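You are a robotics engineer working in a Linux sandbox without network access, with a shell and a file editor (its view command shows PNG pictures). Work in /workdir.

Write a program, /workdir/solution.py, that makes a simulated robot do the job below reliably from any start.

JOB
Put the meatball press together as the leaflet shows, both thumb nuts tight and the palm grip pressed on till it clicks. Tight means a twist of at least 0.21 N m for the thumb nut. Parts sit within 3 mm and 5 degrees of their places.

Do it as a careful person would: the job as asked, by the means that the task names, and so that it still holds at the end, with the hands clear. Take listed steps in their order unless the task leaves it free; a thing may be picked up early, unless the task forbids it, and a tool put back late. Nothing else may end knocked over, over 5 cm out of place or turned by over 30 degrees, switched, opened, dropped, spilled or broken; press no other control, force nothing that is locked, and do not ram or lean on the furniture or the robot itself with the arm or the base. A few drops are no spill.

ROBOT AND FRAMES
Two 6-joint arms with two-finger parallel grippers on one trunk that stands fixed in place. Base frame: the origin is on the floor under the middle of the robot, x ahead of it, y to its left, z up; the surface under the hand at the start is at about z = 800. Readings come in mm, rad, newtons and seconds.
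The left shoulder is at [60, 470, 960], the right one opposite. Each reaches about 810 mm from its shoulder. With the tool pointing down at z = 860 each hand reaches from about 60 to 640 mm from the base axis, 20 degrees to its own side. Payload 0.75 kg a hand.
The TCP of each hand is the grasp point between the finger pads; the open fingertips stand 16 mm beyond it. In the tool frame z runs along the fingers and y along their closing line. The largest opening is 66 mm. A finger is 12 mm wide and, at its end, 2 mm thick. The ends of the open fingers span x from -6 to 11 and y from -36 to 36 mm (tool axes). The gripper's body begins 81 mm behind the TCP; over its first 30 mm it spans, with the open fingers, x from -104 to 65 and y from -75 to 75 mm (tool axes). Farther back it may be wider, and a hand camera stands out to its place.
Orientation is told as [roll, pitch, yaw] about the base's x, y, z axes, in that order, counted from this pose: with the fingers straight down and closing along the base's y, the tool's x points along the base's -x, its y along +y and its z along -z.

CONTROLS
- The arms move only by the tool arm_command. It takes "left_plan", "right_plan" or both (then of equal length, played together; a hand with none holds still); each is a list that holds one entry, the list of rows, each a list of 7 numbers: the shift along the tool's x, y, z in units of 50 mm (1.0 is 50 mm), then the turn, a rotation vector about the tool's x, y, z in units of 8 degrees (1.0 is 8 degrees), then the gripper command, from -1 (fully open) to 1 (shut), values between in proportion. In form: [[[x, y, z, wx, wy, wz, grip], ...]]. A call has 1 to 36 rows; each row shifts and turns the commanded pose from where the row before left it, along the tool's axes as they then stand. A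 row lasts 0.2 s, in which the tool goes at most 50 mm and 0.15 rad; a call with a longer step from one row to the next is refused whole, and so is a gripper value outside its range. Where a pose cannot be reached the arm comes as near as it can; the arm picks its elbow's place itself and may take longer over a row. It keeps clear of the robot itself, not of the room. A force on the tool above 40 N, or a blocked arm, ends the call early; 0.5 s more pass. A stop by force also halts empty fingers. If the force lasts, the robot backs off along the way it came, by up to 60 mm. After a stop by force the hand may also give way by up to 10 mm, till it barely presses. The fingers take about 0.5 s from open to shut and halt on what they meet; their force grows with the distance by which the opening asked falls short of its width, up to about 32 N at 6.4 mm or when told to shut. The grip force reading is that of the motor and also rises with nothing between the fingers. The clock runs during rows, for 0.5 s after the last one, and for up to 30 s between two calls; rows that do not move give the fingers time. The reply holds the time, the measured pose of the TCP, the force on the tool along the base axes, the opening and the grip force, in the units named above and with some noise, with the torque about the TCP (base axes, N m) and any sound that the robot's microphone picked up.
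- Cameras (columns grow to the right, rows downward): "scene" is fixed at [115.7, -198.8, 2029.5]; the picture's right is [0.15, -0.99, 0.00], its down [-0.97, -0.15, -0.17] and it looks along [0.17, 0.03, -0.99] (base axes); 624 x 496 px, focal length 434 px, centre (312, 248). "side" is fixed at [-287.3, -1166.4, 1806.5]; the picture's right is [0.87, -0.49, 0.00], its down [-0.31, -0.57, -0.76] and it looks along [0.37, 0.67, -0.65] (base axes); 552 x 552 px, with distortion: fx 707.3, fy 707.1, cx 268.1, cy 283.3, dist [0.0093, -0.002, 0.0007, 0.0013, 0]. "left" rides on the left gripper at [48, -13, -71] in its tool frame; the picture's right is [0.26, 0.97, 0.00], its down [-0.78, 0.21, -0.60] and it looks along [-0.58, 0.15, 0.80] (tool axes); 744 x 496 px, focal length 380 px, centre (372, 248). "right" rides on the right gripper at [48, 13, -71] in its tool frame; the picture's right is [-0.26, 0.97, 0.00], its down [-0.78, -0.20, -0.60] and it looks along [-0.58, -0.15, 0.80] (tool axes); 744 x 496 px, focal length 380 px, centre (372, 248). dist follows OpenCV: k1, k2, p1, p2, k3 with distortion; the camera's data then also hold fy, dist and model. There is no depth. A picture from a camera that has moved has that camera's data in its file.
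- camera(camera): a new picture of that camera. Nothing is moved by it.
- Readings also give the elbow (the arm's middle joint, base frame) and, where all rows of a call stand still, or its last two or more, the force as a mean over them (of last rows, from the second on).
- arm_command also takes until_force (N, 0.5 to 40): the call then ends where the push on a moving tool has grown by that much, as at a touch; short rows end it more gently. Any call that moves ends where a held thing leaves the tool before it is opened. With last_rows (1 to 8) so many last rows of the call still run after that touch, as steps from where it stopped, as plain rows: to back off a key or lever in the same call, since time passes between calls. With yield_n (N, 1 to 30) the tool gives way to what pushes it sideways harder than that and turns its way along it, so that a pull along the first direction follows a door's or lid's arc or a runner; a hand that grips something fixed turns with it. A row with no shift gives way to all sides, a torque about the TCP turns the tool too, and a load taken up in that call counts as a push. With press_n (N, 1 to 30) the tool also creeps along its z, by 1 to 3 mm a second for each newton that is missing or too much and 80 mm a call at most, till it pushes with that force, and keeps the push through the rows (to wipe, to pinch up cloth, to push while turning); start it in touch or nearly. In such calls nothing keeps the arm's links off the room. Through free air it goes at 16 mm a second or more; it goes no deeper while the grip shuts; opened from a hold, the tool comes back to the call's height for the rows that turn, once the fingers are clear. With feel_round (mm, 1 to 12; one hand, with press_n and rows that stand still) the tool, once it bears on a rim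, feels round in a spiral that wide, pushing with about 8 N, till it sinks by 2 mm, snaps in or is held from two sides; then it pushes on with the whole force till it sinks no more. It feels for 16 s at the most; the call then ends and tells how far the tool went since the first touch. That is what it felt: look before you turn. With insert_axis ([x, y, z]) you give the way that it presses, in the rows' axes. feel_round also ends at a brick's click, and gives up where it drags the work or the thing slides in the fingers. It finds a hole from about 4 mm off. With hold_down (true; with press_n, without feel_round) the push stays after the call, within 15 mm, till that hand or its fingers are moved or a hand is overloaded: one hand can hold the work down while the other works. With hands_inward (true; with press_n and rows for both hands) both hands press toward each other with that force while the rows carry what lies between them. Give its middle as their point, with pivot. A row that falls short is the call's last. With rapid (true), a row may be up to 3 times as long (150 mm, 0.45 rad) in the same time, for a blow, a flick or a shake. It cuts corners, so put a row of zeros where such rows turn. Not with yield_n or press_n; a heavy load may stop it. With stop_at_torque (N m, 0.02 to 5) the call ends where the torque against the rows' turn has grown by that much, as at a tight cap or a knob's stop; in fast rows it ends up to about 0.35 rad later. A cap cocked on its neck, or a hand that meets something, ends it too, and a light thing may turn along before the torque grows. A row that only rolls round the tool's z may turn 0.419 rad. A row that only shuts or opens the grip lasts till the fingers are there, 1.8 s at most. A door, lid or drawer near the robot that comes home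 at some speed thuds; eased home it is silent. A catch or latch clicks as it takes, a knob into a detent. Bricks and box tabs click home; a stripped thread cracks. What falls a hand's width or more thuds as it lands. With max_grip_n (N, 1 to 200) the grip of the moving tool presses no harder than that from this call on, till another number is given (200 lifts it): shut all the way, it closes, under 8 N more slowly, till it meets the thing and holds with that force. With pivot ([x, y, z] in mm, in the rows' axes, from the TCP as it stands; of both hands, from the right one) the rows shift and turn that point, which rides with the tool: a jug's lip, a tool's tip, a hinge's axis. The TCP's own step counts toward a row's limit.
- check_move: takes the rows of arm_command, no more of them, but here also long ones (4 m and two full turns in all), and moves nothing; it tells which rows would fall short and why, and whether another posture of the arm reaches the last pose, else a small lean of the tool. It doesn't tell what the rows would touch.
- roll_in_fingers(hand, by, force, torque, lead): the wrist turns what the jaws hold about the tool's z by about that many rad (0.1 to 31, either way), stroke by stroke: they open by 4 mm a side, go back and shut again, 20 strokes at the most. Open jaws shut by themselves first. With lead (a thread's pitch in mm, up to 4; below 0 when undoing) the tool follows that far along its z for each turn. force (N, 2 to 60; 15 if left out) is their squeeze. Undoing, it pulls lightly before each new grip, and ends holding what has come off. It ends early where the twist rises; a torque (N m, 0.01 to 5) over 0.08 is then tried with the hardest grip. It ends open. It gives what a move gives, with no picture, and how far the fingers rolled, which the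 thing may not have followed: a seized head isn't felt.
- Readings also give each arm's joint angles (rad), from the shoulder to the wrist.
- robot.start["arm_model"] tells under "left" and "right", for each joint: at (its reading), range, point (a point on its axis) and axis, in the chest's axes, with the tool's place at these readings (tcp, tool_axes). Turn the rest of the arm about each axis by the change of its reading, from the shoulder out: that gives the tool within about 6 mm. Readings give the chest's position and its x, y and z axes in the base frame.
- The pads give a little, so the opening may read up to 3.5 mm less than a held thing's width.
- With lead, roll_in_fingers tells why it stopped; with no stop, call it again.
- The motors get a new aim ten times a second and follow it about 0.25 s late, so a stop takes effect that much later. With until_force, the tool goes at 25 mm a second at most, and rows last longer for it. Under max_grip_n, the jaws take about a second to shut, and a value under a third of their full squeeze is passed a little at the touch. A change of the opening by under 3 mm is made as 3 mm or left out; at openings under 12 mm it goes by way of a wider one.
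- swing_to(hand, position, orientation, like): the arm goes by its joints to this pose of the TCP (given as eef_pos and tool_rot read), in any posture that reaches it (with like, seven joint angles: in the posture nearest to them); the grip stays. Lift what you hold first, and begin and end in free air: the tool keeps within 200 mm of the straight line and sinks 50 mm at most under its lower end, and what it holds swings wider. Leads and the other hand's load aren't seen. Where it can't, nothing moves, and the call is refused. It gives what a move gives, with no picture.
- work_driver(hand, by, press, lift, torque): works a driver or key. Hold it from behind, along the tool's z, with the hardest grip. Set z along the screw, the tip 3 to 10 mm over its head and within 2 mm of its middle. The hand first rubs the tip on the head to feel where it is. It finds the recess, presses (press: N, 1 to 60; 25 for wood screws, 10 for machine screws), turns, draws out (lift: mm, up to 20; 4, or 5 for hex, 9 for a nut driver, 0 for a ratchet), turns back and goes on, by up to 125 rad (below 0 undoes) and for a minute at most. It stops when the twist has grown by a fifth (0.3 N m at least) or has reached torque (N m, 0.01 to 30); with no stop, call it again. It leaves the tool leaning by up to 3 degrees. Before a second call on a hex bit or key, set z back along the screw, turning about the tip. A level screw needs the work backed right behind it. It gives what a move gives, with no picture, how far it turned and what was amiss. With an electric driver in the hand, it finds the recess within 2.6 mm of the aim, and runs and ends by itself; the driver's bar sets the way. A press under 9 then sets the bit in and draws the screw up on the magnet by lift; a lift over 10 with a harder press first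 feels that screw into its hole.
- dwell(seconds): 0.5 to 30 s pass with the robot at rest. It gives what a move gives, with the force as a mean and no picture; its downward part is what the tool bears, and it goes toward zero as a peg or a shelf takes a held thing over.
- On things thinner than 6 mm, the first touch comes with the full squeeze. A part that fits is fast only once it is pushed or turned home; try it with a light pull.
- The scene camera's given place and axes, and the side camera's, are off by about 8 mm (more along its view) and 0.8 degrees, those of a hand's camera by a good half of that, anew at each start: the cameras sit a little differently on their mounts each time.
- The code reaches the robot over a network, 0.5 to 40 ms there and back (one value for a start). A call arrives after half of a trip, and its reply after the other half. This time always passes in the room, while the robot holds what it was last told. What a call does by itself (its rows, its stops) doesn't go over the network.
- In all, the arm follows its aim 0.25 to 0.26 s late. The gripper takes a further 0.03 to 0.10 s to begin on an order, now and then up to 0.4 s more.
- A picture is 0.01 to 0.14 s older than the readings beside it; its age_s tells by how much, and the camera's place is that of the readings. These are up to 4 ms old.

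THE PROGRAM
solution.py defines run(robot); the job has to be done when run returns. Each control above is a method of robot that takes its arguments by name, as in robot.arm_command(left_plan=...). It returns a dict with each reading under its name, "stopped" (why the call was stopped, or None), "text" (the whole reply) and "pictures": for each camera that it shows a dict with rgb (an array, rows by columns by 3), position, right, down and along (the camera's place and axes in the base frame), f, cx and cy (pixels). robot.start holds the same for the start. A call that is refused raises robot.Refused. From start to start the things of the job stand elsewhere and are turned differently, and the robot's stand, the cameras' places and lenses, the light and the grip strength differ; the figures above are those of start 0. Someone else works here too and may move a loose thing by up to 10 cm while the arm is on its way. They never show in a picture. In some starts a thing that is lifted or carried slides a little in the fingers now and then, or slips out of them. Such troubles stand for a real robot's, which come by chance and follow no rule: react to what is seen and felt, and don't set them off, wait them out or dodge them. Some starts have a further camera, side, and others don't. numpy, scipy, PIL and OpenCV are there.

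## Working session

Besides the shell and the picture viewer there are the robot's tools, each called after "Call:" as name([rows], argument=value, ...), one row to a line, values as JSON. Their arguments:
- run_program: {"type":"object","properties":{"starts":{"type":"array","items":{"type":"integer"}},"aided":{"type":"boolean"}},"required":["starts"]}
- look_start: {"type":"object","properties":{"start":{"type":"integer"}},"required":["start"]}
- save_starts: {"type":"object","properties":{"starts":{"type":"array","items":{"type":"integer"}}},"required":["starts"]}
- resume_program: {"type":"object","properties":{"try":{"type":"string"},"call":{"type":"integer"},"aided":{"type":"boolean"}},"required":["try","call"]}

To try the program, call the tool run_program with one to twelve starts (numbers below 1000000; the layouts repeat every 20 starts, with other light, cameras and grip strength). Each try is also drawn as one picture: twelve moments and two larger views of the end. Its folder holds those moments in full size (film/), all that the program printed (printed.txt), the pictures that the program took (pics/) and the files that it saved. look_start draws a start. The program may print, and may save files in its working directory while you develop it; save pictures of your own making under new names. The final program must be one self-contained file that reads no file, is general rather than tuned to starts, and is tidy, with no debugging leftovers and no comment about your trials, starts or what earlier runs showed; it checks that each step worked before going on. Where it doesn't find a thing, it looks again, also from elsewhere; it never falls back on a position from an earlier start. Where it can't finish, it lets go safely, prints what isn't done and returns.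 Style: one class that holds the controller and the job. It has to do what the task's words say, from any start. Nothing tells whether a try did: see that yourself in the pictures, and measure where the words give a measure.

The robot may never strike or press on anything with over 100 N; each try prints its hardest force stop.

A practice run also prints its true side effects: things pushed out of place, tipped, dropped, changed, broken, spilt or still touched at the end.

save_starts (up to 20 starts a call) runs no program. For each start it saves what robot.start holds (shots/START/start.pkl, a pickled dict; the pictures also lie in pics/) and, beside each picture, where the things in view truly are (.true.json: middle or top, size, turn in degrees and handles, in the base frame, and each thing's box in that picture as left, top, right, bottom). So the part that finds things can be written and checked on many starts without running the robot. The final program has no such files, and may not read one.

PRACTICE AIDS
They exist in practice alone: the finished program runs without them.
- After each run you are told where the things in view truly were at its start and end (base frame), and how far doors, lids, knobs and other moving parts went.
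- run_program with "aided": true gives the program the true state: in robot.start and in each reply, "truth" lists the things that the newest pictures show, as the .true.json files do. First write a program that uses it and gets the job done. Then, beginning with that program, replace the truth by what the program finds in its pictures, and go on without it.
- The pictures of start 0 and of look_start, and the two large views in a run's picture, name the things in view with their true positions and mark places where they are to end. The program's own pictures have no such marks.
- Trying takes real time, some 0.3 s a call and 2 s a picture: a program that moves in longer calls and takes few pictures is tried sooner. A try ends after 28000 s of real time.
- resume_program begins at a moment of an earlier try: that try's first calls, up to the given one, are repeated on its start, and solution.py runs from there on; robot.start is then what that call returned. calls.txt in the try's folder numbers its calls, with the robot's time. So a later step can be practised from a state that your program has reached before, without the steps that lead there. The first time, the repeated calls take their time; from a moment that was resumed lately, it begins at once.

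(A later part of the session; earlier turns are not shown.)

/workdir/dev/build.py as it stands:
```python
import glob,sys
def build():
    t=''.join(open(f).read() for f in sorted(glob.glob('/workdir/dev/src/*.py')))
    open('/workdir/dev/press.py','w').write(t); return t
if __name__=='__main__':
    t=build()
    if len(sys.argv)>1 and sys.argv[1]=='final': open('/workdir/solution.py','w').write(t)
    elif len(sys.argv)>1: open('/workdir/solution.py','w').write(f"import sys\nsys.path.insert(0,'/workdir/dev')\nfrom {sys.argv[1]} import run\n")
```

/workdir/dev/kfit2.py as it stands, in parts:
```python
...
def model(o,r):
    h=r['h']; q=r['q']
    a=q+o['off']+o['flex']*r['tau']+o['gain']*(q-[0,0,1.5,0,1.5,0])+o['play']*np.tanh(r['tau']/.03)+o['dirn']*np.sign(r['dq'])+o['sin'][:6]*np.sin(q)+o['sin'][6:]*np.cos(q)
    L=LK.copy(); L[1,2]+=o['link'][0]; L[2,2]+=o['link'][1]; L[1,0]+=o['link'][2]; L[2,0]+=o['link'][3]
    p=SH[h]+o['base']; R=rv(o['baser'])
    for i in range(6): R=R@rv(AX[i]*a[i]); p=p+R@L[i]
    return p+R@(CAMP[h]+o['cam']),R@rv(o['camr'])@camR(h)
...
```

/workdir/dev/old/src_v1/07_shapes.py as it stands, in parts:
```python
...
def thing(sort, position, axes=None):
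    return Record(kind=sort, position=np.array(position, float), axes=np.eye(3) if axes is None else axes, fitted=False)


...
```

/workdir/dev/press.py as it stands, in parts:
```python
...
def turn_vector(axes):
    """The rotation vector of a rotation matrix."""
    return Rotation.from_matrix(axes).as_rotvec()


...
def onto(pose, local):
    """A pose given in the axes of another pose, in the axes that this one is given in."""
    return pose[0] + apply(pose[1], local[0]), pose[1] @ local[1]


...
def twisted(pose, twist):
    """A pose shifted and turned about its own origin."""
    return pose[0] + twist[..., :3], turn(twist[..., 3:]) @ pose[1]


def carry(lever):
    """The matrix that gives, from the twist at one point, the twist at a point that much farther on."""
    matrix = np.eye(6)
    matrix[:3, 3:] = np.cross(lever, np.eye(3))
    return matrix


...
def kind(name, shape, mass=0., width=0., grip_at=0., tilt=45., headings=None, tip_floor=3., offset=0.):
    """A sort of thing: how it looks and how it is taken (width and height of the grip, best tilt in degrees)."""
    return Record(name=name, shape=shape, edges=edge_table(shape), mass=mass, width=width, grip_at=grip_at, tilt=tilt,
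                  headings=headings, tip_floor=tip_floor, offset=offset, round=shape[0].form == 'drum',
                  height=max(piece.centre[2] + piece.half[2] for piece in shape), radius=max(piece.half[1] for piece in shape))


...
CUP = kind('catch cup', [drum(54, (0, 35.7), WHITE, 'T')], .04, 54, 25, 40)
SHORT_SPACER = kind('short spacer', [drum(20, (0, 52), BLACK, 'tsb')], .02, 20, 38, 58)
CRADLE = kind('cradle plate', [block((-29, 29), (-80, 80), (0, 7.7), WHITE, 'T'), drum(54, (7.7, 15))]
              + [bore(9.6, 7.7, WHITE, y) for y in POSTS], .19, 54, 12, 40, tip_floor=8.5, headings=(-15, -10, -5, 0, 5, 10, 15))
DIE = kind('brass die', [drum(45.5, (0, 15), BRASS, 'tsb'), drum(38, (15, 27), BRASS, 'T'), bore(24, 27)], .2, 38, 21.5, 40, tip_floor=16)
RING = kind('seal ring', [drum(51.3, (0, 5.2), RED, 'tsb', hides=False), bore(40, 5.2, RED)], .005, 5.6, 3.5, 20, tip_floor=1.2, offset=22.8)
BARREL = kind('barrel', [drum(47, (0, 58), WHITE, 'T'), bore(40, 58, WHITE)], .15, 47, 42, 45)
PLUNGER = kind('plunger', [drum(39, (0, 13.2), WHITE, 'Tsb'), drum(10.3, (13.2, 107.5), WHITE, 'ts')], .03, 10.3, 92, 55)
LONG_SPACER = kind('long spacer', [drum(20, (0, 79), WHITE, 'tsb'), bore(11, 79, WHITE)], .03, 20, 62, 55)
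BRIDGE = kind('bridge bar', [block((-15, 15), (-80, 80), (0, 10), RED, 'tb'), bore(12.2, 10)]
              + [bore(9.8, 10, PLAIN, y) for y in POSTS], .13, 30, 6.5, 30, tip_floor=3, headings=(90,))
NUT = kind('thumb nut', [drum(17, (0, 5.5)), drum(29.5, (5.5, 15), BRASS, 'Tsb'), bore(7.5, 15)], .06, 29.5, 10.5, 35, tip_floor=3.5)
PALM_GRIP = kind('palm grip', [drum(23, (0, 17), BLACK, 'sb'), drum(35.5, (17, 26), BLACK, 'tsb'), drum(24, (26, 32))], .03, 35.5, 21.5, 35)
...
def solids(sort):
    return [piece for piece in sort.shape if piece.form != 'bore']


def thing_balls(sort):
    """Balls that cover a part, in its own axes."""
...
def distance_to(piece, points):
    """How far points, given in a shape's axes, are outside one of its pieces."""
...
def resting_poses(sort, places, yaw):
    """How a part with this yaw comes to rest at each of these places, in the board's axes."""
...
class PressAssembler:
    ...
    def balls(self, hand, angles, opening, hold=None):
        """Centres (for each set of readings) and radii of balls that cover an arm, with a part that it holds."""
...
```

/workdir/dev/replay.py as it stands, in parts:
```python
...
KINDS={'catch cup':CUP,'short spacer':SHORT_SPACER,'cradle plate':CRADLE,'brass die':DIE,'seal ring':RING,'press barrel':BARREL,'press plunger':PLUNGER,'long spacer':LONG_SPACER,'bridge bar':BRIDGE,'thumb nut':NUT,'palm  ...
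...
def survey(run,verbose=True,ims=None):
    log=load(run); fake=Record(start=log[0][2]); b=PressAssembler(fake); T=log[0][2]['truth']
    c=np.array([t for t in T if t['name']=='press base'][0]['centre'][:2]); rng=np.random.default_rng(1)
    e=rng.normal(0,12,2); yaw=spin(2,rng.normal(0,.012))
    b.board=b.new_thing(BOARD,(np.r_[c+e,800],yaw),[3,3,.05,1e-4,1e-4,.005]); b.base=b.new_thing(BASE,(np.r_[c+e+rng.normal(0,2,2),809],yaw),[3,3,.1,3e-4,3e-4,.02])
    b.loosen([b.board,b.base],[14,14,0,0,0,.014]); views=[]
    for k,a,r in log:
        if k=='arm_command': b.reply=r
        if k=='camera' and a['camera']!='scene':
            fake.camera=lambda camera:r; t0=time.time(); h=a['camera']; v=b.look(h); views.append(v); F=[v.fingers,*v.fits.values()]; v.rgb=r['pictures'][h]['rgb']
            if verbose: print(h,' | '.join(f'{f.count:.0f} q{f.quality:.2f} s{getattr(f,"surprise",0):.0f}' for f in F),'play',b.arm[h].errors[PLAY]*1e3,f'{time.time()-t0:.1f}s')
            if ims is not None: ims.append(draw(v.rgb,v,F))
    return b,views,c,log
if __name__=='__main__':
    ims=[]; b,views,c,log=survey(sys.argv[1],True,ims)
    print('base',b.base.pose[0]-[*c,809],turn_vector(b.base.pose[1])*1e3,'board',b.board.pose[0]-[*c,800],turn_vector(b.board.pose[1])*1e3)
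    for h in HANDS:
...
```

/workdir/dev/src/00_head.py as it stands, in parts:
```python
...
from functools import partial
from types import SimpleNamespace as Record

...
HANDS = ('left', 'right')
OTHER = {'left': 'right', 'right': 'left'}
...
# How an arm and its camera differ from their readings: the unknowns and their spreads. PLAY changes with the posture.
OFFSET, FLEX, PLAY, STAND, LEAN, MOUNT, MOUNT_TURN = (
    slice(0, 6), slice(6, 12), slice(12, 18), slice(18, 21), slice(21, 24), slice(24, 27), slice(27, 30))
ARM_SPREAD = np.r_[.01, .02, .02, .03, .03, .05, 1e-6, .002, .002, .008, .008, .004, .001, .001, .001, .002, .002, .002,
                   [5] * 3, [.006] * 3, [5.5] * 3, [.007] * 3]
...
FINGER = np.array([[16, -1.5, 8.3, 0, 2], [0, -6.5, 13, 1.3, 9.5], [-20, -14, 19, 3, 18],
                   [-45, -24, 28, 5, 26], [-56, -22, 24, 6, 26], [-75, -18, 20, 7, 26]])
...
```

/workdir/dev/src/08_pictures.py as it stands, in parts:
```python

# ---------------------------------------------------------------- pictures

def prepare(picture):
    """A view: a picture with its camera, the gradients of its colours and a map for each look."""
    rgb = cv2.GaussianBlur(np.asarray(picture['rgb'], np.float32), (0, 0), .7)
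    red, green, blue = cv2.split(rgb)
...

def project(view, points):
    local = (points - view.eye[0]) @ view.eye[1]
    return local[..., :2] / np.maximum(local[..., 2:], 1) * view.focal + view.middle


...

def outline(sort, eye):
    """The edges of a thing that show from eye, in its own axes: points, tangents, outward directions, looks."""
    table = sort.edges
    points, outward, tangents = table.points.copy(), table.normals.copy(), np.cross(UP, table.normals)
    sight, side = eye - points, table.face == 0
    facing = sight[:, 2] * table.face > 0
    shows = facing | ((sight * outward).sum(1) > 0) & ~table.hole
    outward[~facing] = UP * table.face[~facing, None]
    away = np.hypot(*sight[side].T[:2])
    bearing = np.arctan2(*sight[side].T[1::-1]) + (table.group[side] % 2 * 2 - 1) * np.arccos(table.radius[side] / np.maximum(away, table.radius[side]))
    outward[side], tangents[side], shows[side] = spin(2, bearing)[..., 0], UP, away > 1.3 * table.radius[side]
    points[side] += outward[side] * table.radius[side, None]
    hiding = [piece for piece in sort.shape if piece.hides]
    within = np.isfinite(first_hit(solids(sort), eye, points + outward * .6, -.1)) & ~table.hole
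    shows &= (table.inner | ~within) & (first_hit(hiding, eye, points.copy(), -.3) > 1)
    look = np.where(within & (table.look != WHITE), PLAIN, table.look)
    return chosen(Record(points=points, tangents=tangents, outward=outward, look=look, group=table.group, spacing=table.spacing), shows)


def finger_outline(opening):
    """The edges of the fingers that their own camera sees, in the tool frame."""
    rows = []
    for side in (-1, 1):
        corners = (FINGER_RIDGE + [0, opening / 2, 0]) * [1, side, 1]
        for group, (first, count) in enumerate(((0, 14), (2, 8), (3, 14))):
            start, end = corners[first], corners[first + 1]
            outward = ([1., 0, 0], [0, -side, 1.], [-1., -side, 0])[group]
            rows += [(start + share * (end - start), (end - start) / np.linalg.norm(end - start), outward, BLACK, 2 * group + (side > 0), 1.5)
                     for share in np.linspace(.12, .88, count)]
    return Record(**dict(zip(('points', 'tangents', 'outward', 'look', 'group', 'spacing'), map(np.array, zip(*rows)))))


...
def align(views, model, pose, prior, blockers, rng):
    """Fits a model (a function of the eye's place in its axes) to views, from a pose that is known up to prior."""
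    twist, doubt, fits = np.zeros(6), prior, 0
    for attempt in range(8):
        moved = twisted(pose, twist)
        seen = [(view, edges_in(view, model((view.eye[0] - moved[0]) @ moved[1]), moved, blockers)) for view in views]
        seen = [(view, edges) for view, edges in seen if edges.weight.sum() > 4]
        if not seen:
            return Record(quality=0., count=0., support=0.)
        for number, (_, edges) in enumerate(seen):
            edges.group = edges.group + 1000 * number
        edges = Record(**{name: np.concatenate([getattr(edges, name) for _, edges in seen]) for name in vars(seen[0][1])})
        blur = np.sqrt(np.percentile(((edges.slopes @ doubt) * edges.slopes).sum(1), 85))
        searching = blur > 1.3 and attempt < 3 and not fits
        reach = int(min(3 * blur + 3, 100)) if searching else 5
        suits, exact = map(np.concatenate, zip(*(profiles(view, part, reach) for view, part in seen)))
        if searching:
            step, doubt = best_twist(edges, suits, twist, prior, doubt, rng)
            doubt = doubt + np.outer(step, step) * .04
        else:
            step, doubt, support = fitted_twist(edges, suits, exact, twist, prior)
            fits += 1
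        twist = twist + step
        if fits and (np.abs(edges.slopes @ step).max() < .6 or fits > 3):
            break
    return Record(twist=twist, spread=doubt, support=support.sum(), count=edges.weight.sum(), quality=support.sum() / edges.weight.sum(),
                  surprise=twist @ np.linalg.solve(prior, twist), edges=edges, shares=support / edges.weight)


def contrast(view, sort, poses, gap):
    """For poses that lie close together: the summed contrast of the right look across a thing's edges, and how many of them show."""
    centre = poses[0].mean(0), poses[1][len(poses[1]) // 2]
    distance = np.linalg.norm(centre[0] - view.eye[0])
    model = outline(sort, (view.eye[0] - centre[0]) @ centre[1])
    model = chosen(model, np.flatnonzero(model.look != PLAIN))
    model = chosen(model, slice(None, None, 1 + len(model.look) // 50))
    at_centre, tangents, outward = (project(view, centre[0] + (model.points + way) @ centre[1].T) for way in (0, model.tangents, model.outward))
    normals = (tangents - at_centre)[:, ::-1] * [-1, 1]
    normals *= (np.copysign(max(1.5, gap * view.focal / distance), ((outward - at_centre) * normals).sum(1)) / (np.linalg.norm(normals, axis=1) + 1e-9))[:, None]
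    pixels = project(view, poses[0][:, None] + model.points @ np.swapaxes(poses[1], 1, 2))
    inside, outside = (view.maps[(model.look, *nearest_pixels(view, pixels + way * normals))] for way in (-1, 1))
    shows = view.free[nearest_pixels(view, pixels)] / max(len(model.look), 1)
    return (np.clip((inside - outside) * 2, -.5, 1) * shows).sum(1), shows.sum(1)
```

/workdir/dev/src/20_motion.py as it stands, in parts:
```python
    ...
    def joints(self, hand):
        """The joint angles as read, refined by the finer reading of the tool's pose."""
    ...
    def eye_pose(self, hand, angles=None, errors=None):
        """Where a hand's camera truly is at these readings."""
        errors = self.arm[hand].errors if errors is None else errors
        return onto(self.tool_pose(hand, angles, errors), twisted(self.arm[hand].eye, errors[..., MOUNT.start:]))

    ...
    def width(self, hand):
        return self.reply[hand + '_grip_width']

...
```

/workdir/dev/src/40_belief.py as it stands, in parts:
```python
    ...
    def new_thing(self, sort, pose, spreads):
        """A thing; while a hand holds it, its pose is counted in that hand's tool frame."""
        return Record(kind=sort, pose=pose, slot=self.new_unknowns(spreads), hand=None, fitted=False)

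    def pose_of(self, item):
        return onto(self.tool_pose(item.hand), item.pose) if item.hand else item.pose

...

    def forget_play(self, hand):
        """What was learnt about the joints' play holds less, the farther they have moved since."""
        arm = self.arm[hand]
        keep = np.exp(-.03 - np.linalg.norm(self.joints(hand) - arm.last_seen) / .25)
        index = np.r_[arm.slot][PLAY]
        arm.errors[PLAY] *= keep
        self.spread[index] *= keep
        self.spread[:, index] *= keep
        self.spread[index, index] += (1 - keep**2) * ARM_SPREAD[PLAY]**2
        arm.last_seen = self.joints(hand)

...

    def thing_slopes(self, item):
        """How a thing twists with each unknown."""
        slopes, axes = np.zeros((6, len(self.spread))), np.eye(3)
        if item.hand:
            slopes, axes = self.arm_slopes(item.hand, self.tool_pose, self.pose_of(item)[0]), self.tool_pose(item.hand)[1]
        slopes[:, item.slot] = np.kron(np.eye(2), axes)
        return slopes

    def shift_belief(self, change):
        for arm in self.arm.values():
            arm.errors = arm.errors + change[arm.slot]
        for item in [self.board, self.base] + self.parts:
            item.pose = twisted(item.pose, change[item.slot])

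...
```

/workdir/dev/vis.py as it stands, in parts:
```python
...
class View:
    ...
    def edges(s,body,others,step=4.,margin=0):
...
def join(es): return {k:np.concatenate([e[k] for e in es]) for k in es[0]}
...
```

View /workdir/v/a.png

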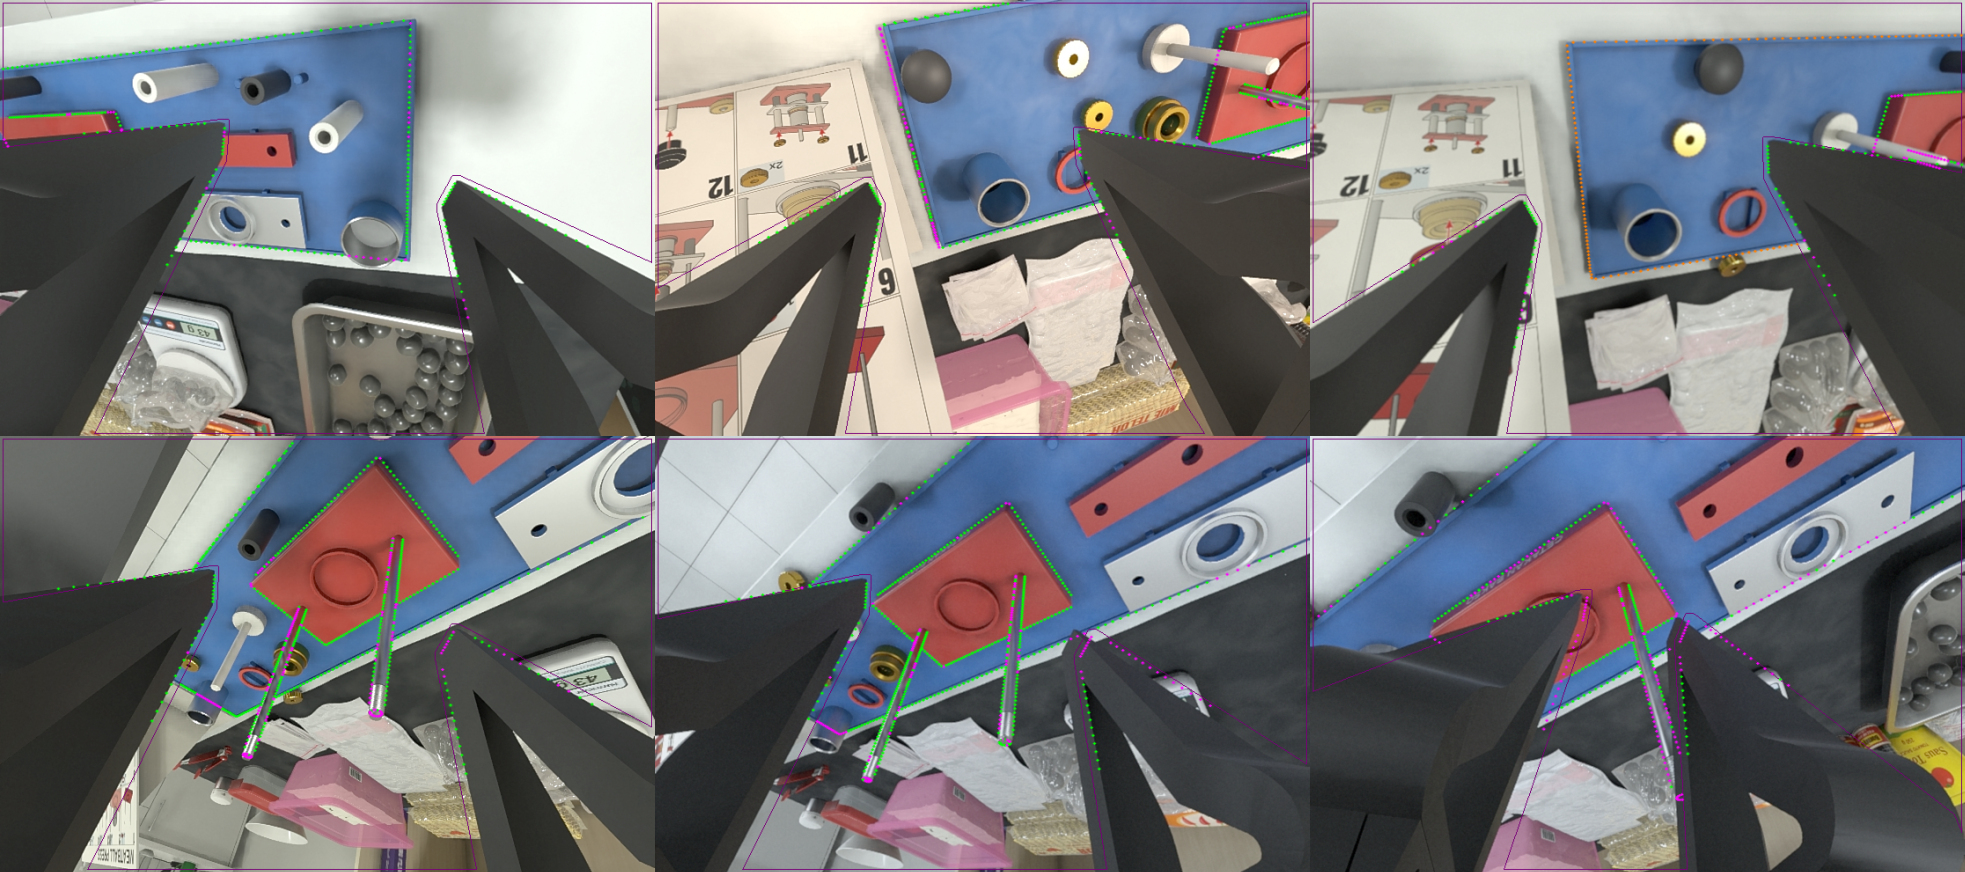

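```bash
cd /workdir/dev; python3 - <<'E'
p='src/08_pictures.py'; t=open(p).read()
t=t.replace('''def outline(sort, eye):
    """The edges of a thing that show from eye, in its own axes: points, tangents, outward directions, looks."""
    table = sort.edges
''','''def outline(sort, view, pose):
    """The edges of a thing that face a view, in its own axes: points, tangents, outward directions, looks."""
    table, eye = sort.edges, (view.eye[0] - pose[0]) @ pose[1]
''')
t=t.replace('''def finger_outline(opening):''','''def finger_outline(view, pose):''').replace("[0, opening / 2, 0]","[0, view.opening / 2, 0]")
t=t.replace('''    """Fits a model (a function of the eye's place in its axes) to views, from a pose that is known up to prior."""''','''    """Fits a model (a function that gives its edges for a view and a pose) to views, from a pose that is known up to prior."""''')
t=t.replace("model((view.eye[0] - moved[0]) @ moved[1])","model(view, moved)")
t=t.replace("outline(sort, (view.eye[0] - centre[0]) @ centre[1])","outline(sort, view, centre)")
t=t.replace('''def contrast(view''','''def best_alignment(views, model, pose, prior, blockers, rng):
    """The best of several fits where the pose is so little known that one may go astray."""
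    fits = [align(views, model, pose, prior, blockers, rng)]
    while fits[-1].blur > 3 and len(fits) < min(1 + fits[0].blur / 3, 6):
        fits.append(align(views, model, pose, prior, blockers, rng))
    return max(fits, key=lambda fit: fit.support / (fit.count + 15) - fit.surprise / 400)


def contrast(view''')
t=t.replace("return Record(quality=0., count=0., support=0.)","return Record(quality=0., count=0., support=0., surprise=0., blur=0.)")
t=t.replace("    twist, doubt, fits = np.zeros(6), prior, 0\n","    twist, doubt, fits, blurs = np.zeros(6), prior, 0, []\n")
t=t.replace('''        blur = np.sqrt(np.percentile(((edges.slopes @ doubt) * edges.slopes).sum(1), 85))
        searching = blur > 1.3 and attempt < 3 and not fits
        reach = int(min(3 * blur + 3, 100))''','''        blurs.append(np.sqrt(np.percentile(((edges.slopes @ doubt) * edges.slopes).sum(1), 85)))
        searching = blurs[-1] > 1.3 and attempt < 3 and not fits
        reach = int(min(3 * blurs[-1] + 3, 100))''')
t=t.replace("surprise=twist @ np.linalg.solve(prior, twist), edges","surprise=twist @ np.linalg.solve(prior, twist), blur=blurs[0], edges")
open(p,'w').write(t)
p='src/40_belief.py'; t=open(p).read()
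a=t.index("    def forget_play("); b=t.index("    def thing_slopes(")
t=t[:a]+'''    def forget_play(self, hand, angles):
        """What was learnt about the joints' play holds less, the farther they have moved since."""
        arm = self.arm[hand]
        keep = np.exp(-.03 - np.linalg.norm(angles - arm.last_seen) / .25)
        index = np.r_[arm.slot][PLAY]
        arm.errors[PLAY] *= keep
        self.spread[index] *= keep
        self.spread[:, index] *= keep
        self.spread[index, index] += (1 - keep**2) * ARM_SPREAD[PLAY]**2
        arm.last_seen = angles

    def arm_slopes(self, hand, pose_at, about, angles=None):
        """How a pose on an arm twists about a point with each unknown."""
        arm = self.arm[hand]
        steps = np.diag(ARM_SPREAD * 1e-3)
        positions, axes = pose_at(hand, angles, arm.errors + np.vstack([0 * ARM_SPREAD, steps]))
        slopes = np.zeros((6, len(self.spread)))
        slopes[:, arm.slot] = np.c_[positions[1:] - positions[0], turn_vector(axes[1:] @ axes[0].T)].T / steps.diagonal()
        return carry(about - positions[0]) @ slopes

'''+t[b:]
a=t.index("    def shift_belief(")
t=t[:a]+'''    def correct(self, slopes, prior, fit, final=True):
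        """Takes a fitted twist, which depends on the unknowns by these slopes, into all that is known."""
        gain = np.linalg.solve(prior, slopes @ self.spread).T
        change = gain @ fit.twist
        for arm in self.arm.values():
            arm.errors = arm.errors + change[arm.slot]
        for item in [self.board, self.base] + self.parts:
            item.pose = twisted(item.pose, change[item.slot])
        if final:
            self.spread -= gain @ (prior - fit.spread) @ gain.T
            self.spread = (self.spread + self.spread.T) / 2

    # ------------------------------------------------------------ looking

    def blockers(self, item=None):
        """The pieces that may hide a thing, with their poses."""
        return [([piece for piece in other.kind.shape if piece.hides], self.pose_of(other))
                for other in [self.base] + self.parts if other is not item]

    def view_from(self, hand):
        """A new picture from a hand, with the readings that go with it."""
        view = prepare(self.robot.camera(camera=hand)['pictures'][hand])
        view.hand, view.angles, view.opening = hand, self.joints(hand), self.width(hand)
        centres, radii = self.balls(OTHER[hand], self.joints(OTHER[hand])[None], self.width(OTHER[hand]))
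        view.balls = np.c_[centres[0], radii]
        return view

    def observe_fingers(self, views):
        """Finds from a hand's own fingertips how its camera is mounted."""
        hand, origin = views[0].hand, (np.zeros(3), np.eye(3))
        for final in (False, True)[len(views) == 1:]:
            mount = twisted(self.arm[hand].eye, self.arm[hand].errors[MOUNT])
            slopes = np.zeros((6, len(self.spread)))
            slopes[:, self.arm[hand].slot][:, MOUNT] = -carry(-mount[0])
            prior = slopes @ self.spread @ slopes.T + FIT_FLOOR
            own = [Record(**{**vars(view), 'eye': mount, 'balls': view.balls[:0]}) for view in views]
            fit = best_alignment(own, finger_outline, origin, prior, (), self.rng)
            if fit.quality > .4 and fit.surprise < 40:
                self.correct(slopes, prior, fit, final)
        return fit

    def cover_fingers(self, view):
        """Rules out the part of a view that the hand's own fingers take up."""
        mount = twisted(self.arm[view.hand].eye, self.arm[view.hand].errors[MOUNT])
        covered = np.zeros(view.free.shape, np.uint8)
        for side in (-1, 1):
            corners = np.array([(x, side * (view.opening / 2 + y), z) for z, x0, x1, y0, y1 in FINGER[:5]
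                                for x, y in ((x0, y0), (x1, y0), (x0, y1), (x1 - .25 * (y1 - y0), y1))])
            cv2.fillConvexPoly(covered, cv2.convexHull(project(view, corners, mount).astype(np.int32)), 1)
        view.free &= cv2.dilate(covered, np.ones((7, 7), np.uint8)) == 0

    def observe(self, view, item):
        """Fits a thing to a view. A good fit corrects all that is known."""
        for last in (False, False, True):
            view.eye, pose = self.eye_pose(view.hand, view.angles), self.pose_of(item)
            if not in_view(view, pose[0] + pose[1][:, 2] * item.kind.height / 2, np.hypot(item.kind.radius, item.kind.height / 2)):
                return Record(good=False, quality=0., count=0., support=0., surprise=0.)
            slopes = self.thing_slopes(item) - self.arm_slopes(view.hand, self.eye_pose, pose[0], view.angles)
            prior = slopes @ self.spread @ slopes.T + FIT_FLOOR
            fit = best_alignment([view], partial(outline, item.kind), pose, prior, self.blockers(item), self.rng)
            fit.good = fit.quality > .3 and fit.support > 4 + 2 * min(fit.blur, 12) and fit.surprise < 45
            final = last or not fit.good or item is not self.base or np.linalg.norm(fit.twist * [1, 1, 1, 300, 300, 300]) < 10
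            if fit.good:
                self.correct(slopes, prior, fit, final)
            if final:
                view.eye = self.eye_pose(view.hand, view.angles)
                return fit

    def look(self, hand, *wanted):
        """Takes a picture and fits the base, the board, the parts nearby and at last the wanted things to it."""
        view = self.view_from(hand)
        if not self.arm[hand].held:
            view.fingers = self.observe_fingers([view])
        self.cover_fingers(view)
        for each in HANDS:
            self.forget_play(each, self.joints(each))
        eye = self.eye_pose(hand)[0]
        others = [part for part in self.parts if not part.hand and not any(part is item for item in wanted)
                  and np.linalg.norm(part.pose[0] - eye) < 330]
        for item in [self.base, self.board] + others + list(wanted):
            item.fit = self.observe(view, item)
        return view

    # ------------------------------------------------------------ finding things

    def likely_places(self, sort, views, low, high):
        """The resting poses within a stretch of the board at which the views suit a part best."""
        step = np.clip(sort.radius / 7, 2.5, 6)
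        cell = 22 * step
        yaws = [0.] if sort.round else np.arange(0, np.pi, 1.3 * step / sort.radius)
        square = np.stack(np.meshgrid(*[np.arange(0, cell - 1, step)] * 2), -1).reshape(-1, 2)
        found = []
        for corner in product(np.arange(low[0], high[0], cell), np.arange(low[1], high[1], cell)):
            middle = onto(self.board.pose, (np.r_[np.add(corner, cell / 2), sort.height], np.eye(3)))[0]
            seeing = [view for view in views if in_view(view, middle, cell / 3) and np.linalg.norm(view.eye[0] - middle) < 480 + cell / 2]
            for yaw in yaws if seeing else ():
                poses = onto(self.board.pose, resting_poses(sort, corner + square, yaw))
                total, shown = np.sum([contrast(view, sort, poses, .6 * step) for view in seeing], 0)
                scores = total / (shown + .5)
                found += [(scores[i], poses[0][i], poses[1][i]) for i in np.argsort(-scores)[:12]]
        places = []
        for score, position, axes in sorted(found, key=lambda entry: -entry[0]):
            if score > .1 and len(places) < 7 and all(np.linalg.norm(position - other[0]) > .7 * sort.radius for other in places):
                places.append((position, axes))
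        return places

    def candidates(self, sort, views, low, high):
        """Fits of a sort of part to the views, wherever it may stand within a stretch of the board."""
        fits = []
        for pose in self.likely_places(sort, views, low, high):
            lean = .01 + .07 * (pose[1][2, 2] < .999 or not sort.round or abs(pose[0][2] - self.base.pose[0][2]) > 1)
            prior = np.diag([*[2 + sort.radius / 25] * 2, 30 * lean, lean, lean, .05])**2
            near = [view for view in views if np.linalg.norm(view.eye[0] - pose[0]) < 520]
            fit = best_alignment(near, partial(outline, sort), pose, prior, self.blockers(), self.rng)
            if fit.count:
                fit.kind, fit.pose, fit.merit = sort, twisted(pose, fit.twist), fit.support / (fit.count + 20) - fit.surprise / 300
                fits.append(fit)
        return fits

    def overlaps(self, sort, pose):
        """Whether a part at this pose would share its room with a known thing."""
        cover = thing_balls(sort)
        centres = pose[0] + cover[:, :3] @ pose[1].T
        return any((distance_to(piece, (centres - item.pose[0]) @ item.pose[1]) < .4 * cover[:, 3]).any()
                   for item in [self.base] + self.parts if not item.hand for piece in solids(item.kind))

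    def find(self, sorts, views, low=(-140, -450), high=(160, 450)):
        """Adds the parts of these sorts (one entry for each part) that the views show, and returns the sorts not found."""
        for view in views:
            view.eye = self.eye_pose(view.hand, view.angles)
        missing = list(sorts)
        fits = [fit for sort in {sort.name: sort for sort in sorts}.values() for fit in self.candidates(sort, views, low, high)]
        self.last_fits = fits
        for fit in sorted(fits, key=lambda fit: -fit.merit):
            same = [i for i, sort in enumerate(missing) if sort is fit.kind]
            if same and fit.merit > .3 and not self.overlaps(fit.kind, fit.pose):
                missing.pop(same[0])
                self.parts.append(self.new_thing(fit.kind, fit.pose, np.sqrt(fit.spread.diagonal()) + [1, 1, .2, 0, 0, .005]))
        return missing

    def study(self, views):
        """Learns from the first views how the arms truly stand, and where the base and the board are."""
        for hand in HANDS:
            self.observe_fingers([view for view in views if view.hand == hand])
        for view in views:
            self.cover_fingers(view)
            self.forget_play(view.hand, view.angles)
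            view.fits = [self.observe(view, item) for item in (self.base, self.board)]
'''
open(p,'w').write(t)
p='src/08_pictures.py'; t=open(p).read()
t=t.replace('''def project(view, points):
    local = (points - view.eye[0]) @ view.eye[1]
    return local[..., :2] / np.maximum(local[..., 2:], 1) * view.focal + view.middle
''','''def project(view, points, eye=None):
    position, axes = eye or view.eye
    local = (points - position) @ axes
    return local[..., :2] / np.maximum(local[..., 2:], 1) * view.focal + view.middle


def in_view(view, point, radius):
    """Whether any of a ball can lie in a view."""
    local = (point - view.eye[0]) @ view.eye[1]
    return (np.abs(local[:2]) - view.middle / view.focal * local[2] < 1.4 * radius).all()
''')
t=t.replace('''# ---------------------------------------------------------------- pictures
''','''# ---------------------------------------------------------------- pictures

FIT_FLOOR = np.diag([.1] * 3 + [.0005] * 3)**2  # how far a thing may seem off in any one picture

''')
open(p,'w').write(t)
p='src/00_head.py'; t=open(p).read()
t=t.replace("from types","from itertools import product\nfrom types").replace('''OFFSET, FLEX, PLAY, STAND, LEAN, MOUNT, MOUNT_TURN = (
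    slice(0, 6), slice(6, 12), slice(12, 18), slice(18, 21), slice(21, 24), slice(24, 27), slice(27, 30))''','''OFFSET, FLEX, PLAY, STAND, LEAN, MOUNT = slice(0, 6), slice(6, 12), slice(12, 18), slice(18, 21), slice(21, 24), slice(24, 30)''')
open(p,'w').write(t)
p='src/20_motion.py'; t=open(p).read()
open(p,'w').write(t.replace("errors[..., MOUNT.start:]","errors[..., MOUNT]"))
p='replay.py'; t=open(p).read()
a=t.index("    for k,a,r in log:")
t=t[:a]+'''    for k,a,r in log:
        if k=='arm_command': b.reply=r
        if k=='camera' and a['camera']!='scene' and len(views)<NV:
            fake.camera=lambda camera:r; h=a['camera']; v=b.view_from(h); views.append(v); v.rgb=r['pictures'][h]['rgb']
    b.study(views)
    return b,views,c,log
NV=12
ALL=[CUP,SHORT_SPACER,SHORT_SPACER,CRADLE,DIE,RING,BARREL,PLUNGER,LONG_SPACER,LONG_SPACER,BRIDGE,NUT,NUT,PALM_GRIP]
def centre(k,pose): return pose[0]+pose[1][:,2]*k.height/2
'''
open(p,'w').write(t)
E
cat > t_det.py <<'E'
from replay import *
for run in sys.argv[1:]:
    t0=time.time(); b,views,c,log=survey(run); t1=time.time(); miss=b.find(ALL,views); T=[t for t in log[0][2]['truth'] if t['name'] in KINDS]
    print(run,f'{t1-t0:.1f}s {time.time()-t1:.1f}s','dy %.1f'%(b.base.pose[0]-b.board.pose[0])[1],'missing',[m.name for m in miss],'sur',' '.join(f'{f.surprise:.0f}{"" if f.good or f.count<15 else "!"}' for v in views for f in v.fits))
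    loc=lambda k,pose:(centre(k,pose)-b.base.pose[0])@b.base.pose[1]+[*c,809]
    out=[]
    for k in {k.name:k for k in ALL}.values():
        tr=[t for t in T if KINDS[t['name']] is k]; F=[f for f in b.last_fits if f.kind is k]; s=k.name[:2]+k.name.split()[-1][:2]
        for t in tr:
            f=min(F,key=lambda f:np.linalg.norm(loc(k,f.pose)-t['centre']),default=None); d=loc(k,f.pose)-t['centre'] if f else np.full(3,99)
            tilt=np.degrees(np.arccos(f.pose[1][2,2])) if f else 0
            s+=f' {f.merit*100:.0f}({d[0]:.0f},{d[1]:.0f},{d[2]:.0f}{f",t{tilt:.0f}/"+str(t["tilt"]) if tilt>2 or t["tilt"] else ""})'.replace('-0','0') if np.linalg.norm(d)<12 else ' NONE'
        bad=[f.merit for f in F if all(np.linalg.norm(loc(k,f.pose)-t['centre'])>12 for t in tr)]
        out.append(s+f' x{max(bad,default=0)*100:.0f}')
    print('   ',' | '.join(out),flush=True)
E
python3 build.py; python3 t_det.py 027_start{0,1,2,3,4} > /tmp/a.txt & python3 t_det.py 027_start{5,6,7,8,9} > /tmp/b.txt; wait; cat /tmp/a.txt /tmp/b.txt
```

```text
027_start0 10.8s 109.7s dy -0.1 missing [] sur 0 1 2 1 1 3 0! 1 0 0 1 3 0 4 2 1 2 2 0 5 0 1 2 16
    cacu 48(0,0,0) x8 | shsp 56(0,0,0) 47(0,0,0) x21 | crpl 74(0,0,1,t9/9) x42 | brdi 40(0,0,1) x10 | seri 57(0,0,1) x15 | baba 45(1,-1,-1) x12 | plpl 43(-1,0,0) x11 | losp 39(0,1,10) 58(0,0,0) x26 | brba 67(0,0,1) x40 | thnu 43(-1,-1,1) 34(-1,0,0) x12 | pagr 51(0,-1,0) x21
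027_start1 9.2s 104.2s dy -1.9 missing [] sur 0 7 2 3 1 2 5 5 0 1 0 12 0 3 1 3 1 1 0 4 0 2 0 2
    cacu 59(0,1,0) x19 | shsp 30(0,2,0) 63(1,1,0) x27 | crpl 75(0,1,2) x40 | brdi 35(0,1,1) x13 | seri 55(0,1,1) x9 | baba 55(0,1,-1) x11 | plpl 49(0,1,1) x12 | losp 57(1,2,0) 58(0,-1,1) x24 | brba 62(0,0,1) x38 | thnu 33(0,1,1,t19/24) 44(0,1,0) x11 | pagr 54(0,1,0) x25
027_start2 8.2s 101.5s dy 1.2 missing [] sur 0 2 1 1 3 2 0 5 0 4 1 11 0 9 1 1 1 1 3 9 0 0 1 8
    cacu 39(1,-1,-1) x16 | shsp 56(0,1,1) 48(1,-1,-1) x22 | crpl 66(0,-1,2,t14/14) x45 | brdi 34(1,0,1) x14 | seri 54(1,0,0) x13 | baba 50(1,-1,0) x11 | plpl 58(0,0,1) x13 | losp 46(1,-1,0) 54(0,-1,1) x30 | brba 53(1,-1,0) x35 | thnu 35(0,0,1,t20/26) 50(0,0,1) x10 | pagr 62(1,-1,1) x23
027_start3 8.5s 94.1s dy 0.3 missing [] sur 0 2 1 1 3 3 5 8 1 3 1 5 0 2 2 3 1 0 0 2 1 1 1 2
    cacu 60(1,1,0) x11 | shsp 68(0,0,1) 60(0,1,1) x16 | crpl 81(0,0,1) x48 | brdi 38(0,0,1) x17 | seri 62(0,0,1) x11 | baba 59(0,0,0) x14 | plpl 70(0,0,1) x14 | losp 50(0,0,1) 58(0,0,2) x33 | brba 67(0,0,1) x38 | thnu 40(0,0,1) 51(0,0,1) x12 | pagr 67(0,0,1) x21
027_start4 8.2s 98.4s dy -3.0 missing ['short spacer', 'brass die'] sur 0 4 2 9 6 4 4 9 0 0 5 1 1 9 1 16 4 8 1 3 0 2 1 5
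    cacu 46(2,2,0) x25 | shsp 28(1,1,1) 55(1,2,0) x22 | crpl 59(2,1,1) x45 | brdi 29(1,0,1) x13 | seri 46(1,0,0) x8 | baba 55(1,-1,0) x14 | plpl 48(1,0,0) x11 | losp 58(0,0,0) 58(0,1,0) x37 | brba 47(2,0,0,t3/0) x36 | thnu 31(0,0,0) 36(0,-1,0) x15 | pagr 44(-1,-1,-2,t9/0) x23
027_start5 9.0s 110.2s dy 0.3 missing [] sur 0 5 1 2 1 3 0 6 0 1 0 16 0 5 1 5 3 1 0 3 1 2 1 1
    cacu 61(0,0,0) x10 | shsp 37(0,0,0) 49(0,0,0) x19 | crpl 78(1,0,1) x49 | brdi 40(0,0,1) x15 | seri 58(0,0,1) x12 | baba 53(0,-1,0) x11 | plpl 65(0,-1,1) x12 | losp 39(1,0,1) 62(0,0,1) x30 | brba 64(1,-1,0) x36 | thnu 35(0,0,1) 38(0,0,1) x14 | pagr 59(0,0,1) x20
027_start6 7.9s 103.8s dy 0.7 missing [] sur 0 2 2 2 2 6 0 5 0 2 2 23 0 2 1 7 1 2 1! 2 0 4 1 5
    cacu 41(0,0,2) x14 | shsp 64(0,-1,0) 52(0,0,0) x15 | crpl 74(0,0,1) x29 | brdi 40(-1,-1,1) x13 | seri 62(-1,-1,2) x9 | baba 62(-1,-1,0) x12 | plpl 70(0,-1,0) x12 | losp 61(0,0,1) 50(0,0,2) x23 | brba 60(0,0,1,t2/0) x33 | thnu 42(-1,-1,1) 42(0,-1,1) x16 | pagr 40(0,-1,0) x27
027_start7 8.7s 102.1s dy 2.0 missing [] sur 0 2 1 0 2 3 0 1 0 6 0 2 0 3 2 3 2 2 2 4 0 2 1 12
    cacu 59(-1,0,1) x20 | shsp 77(0,0,1) 60(0,-1,1) x26 | crpl 80(0,0,2) x50 | brdi 39(1,0,1) x17 | seri 68(0,-1,1) x10 | baba 63(0,-2,1) x13 | plpl 67(0,0,1) x14 | losp NONE 60(-1,0,2) x31 | brba 64(0,0,1) x33 | thnu 38(0,1,1,t24/23) 43(-1,-1,1) x15 | pagr 71(0,-2,1) x24
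027_start8 9.1s 97.7s dy 0.1 missing ['thumb nut'] sur 0 5 2 1 2 2 2 9 0 0 1 3 0 8 1 7 1 3 1 19 0 1 1 11
    cacu 63(1,0,0) x8 | shsp 49(0,0,1) 62(0,0,0) x19 | crpl 81(0,0,1) x45 | brdi 31(-1,0,1) x9 | seri 53(-1,0,2) x13 | baba 54(-1,-1,1) x12 | plpl 39(-1,0,2) x15 | losp 55(0,0,1) 36(0,1,1) x31 | brba 68(0,0,0) x36 | thnu 42(-2,-1,1) 27(-1,-1,1,t19/23) x13 | pagr 53(-2,-1,1) x22
027_start9 8.4s 99.3s dy -1.1 missing [] sur 0 1 3 2 1 6 6 8 1 2 2 1 0 13 1 4 1 1 2! 6 0! 4 1 21
    cacu 63(0,1,0) x18 | shsp 61(0,-1,-1) 52(0,1,0) x22 | crpl 80(0,1,2) x51 | brdi 37(1,1,1) x11 | seri 57(0,1,1) x9 | baba 53(1,0,0) x11 | plpl 61(0,1,0) x13 | losp 60(0,1,1) 63(0,1,1) x31 | brba 67(0,1,1) x41 | thnu 45(0,1,1) 34(1,2,0,t22/24) x13 | pagr 62(0,1,1) x12
```

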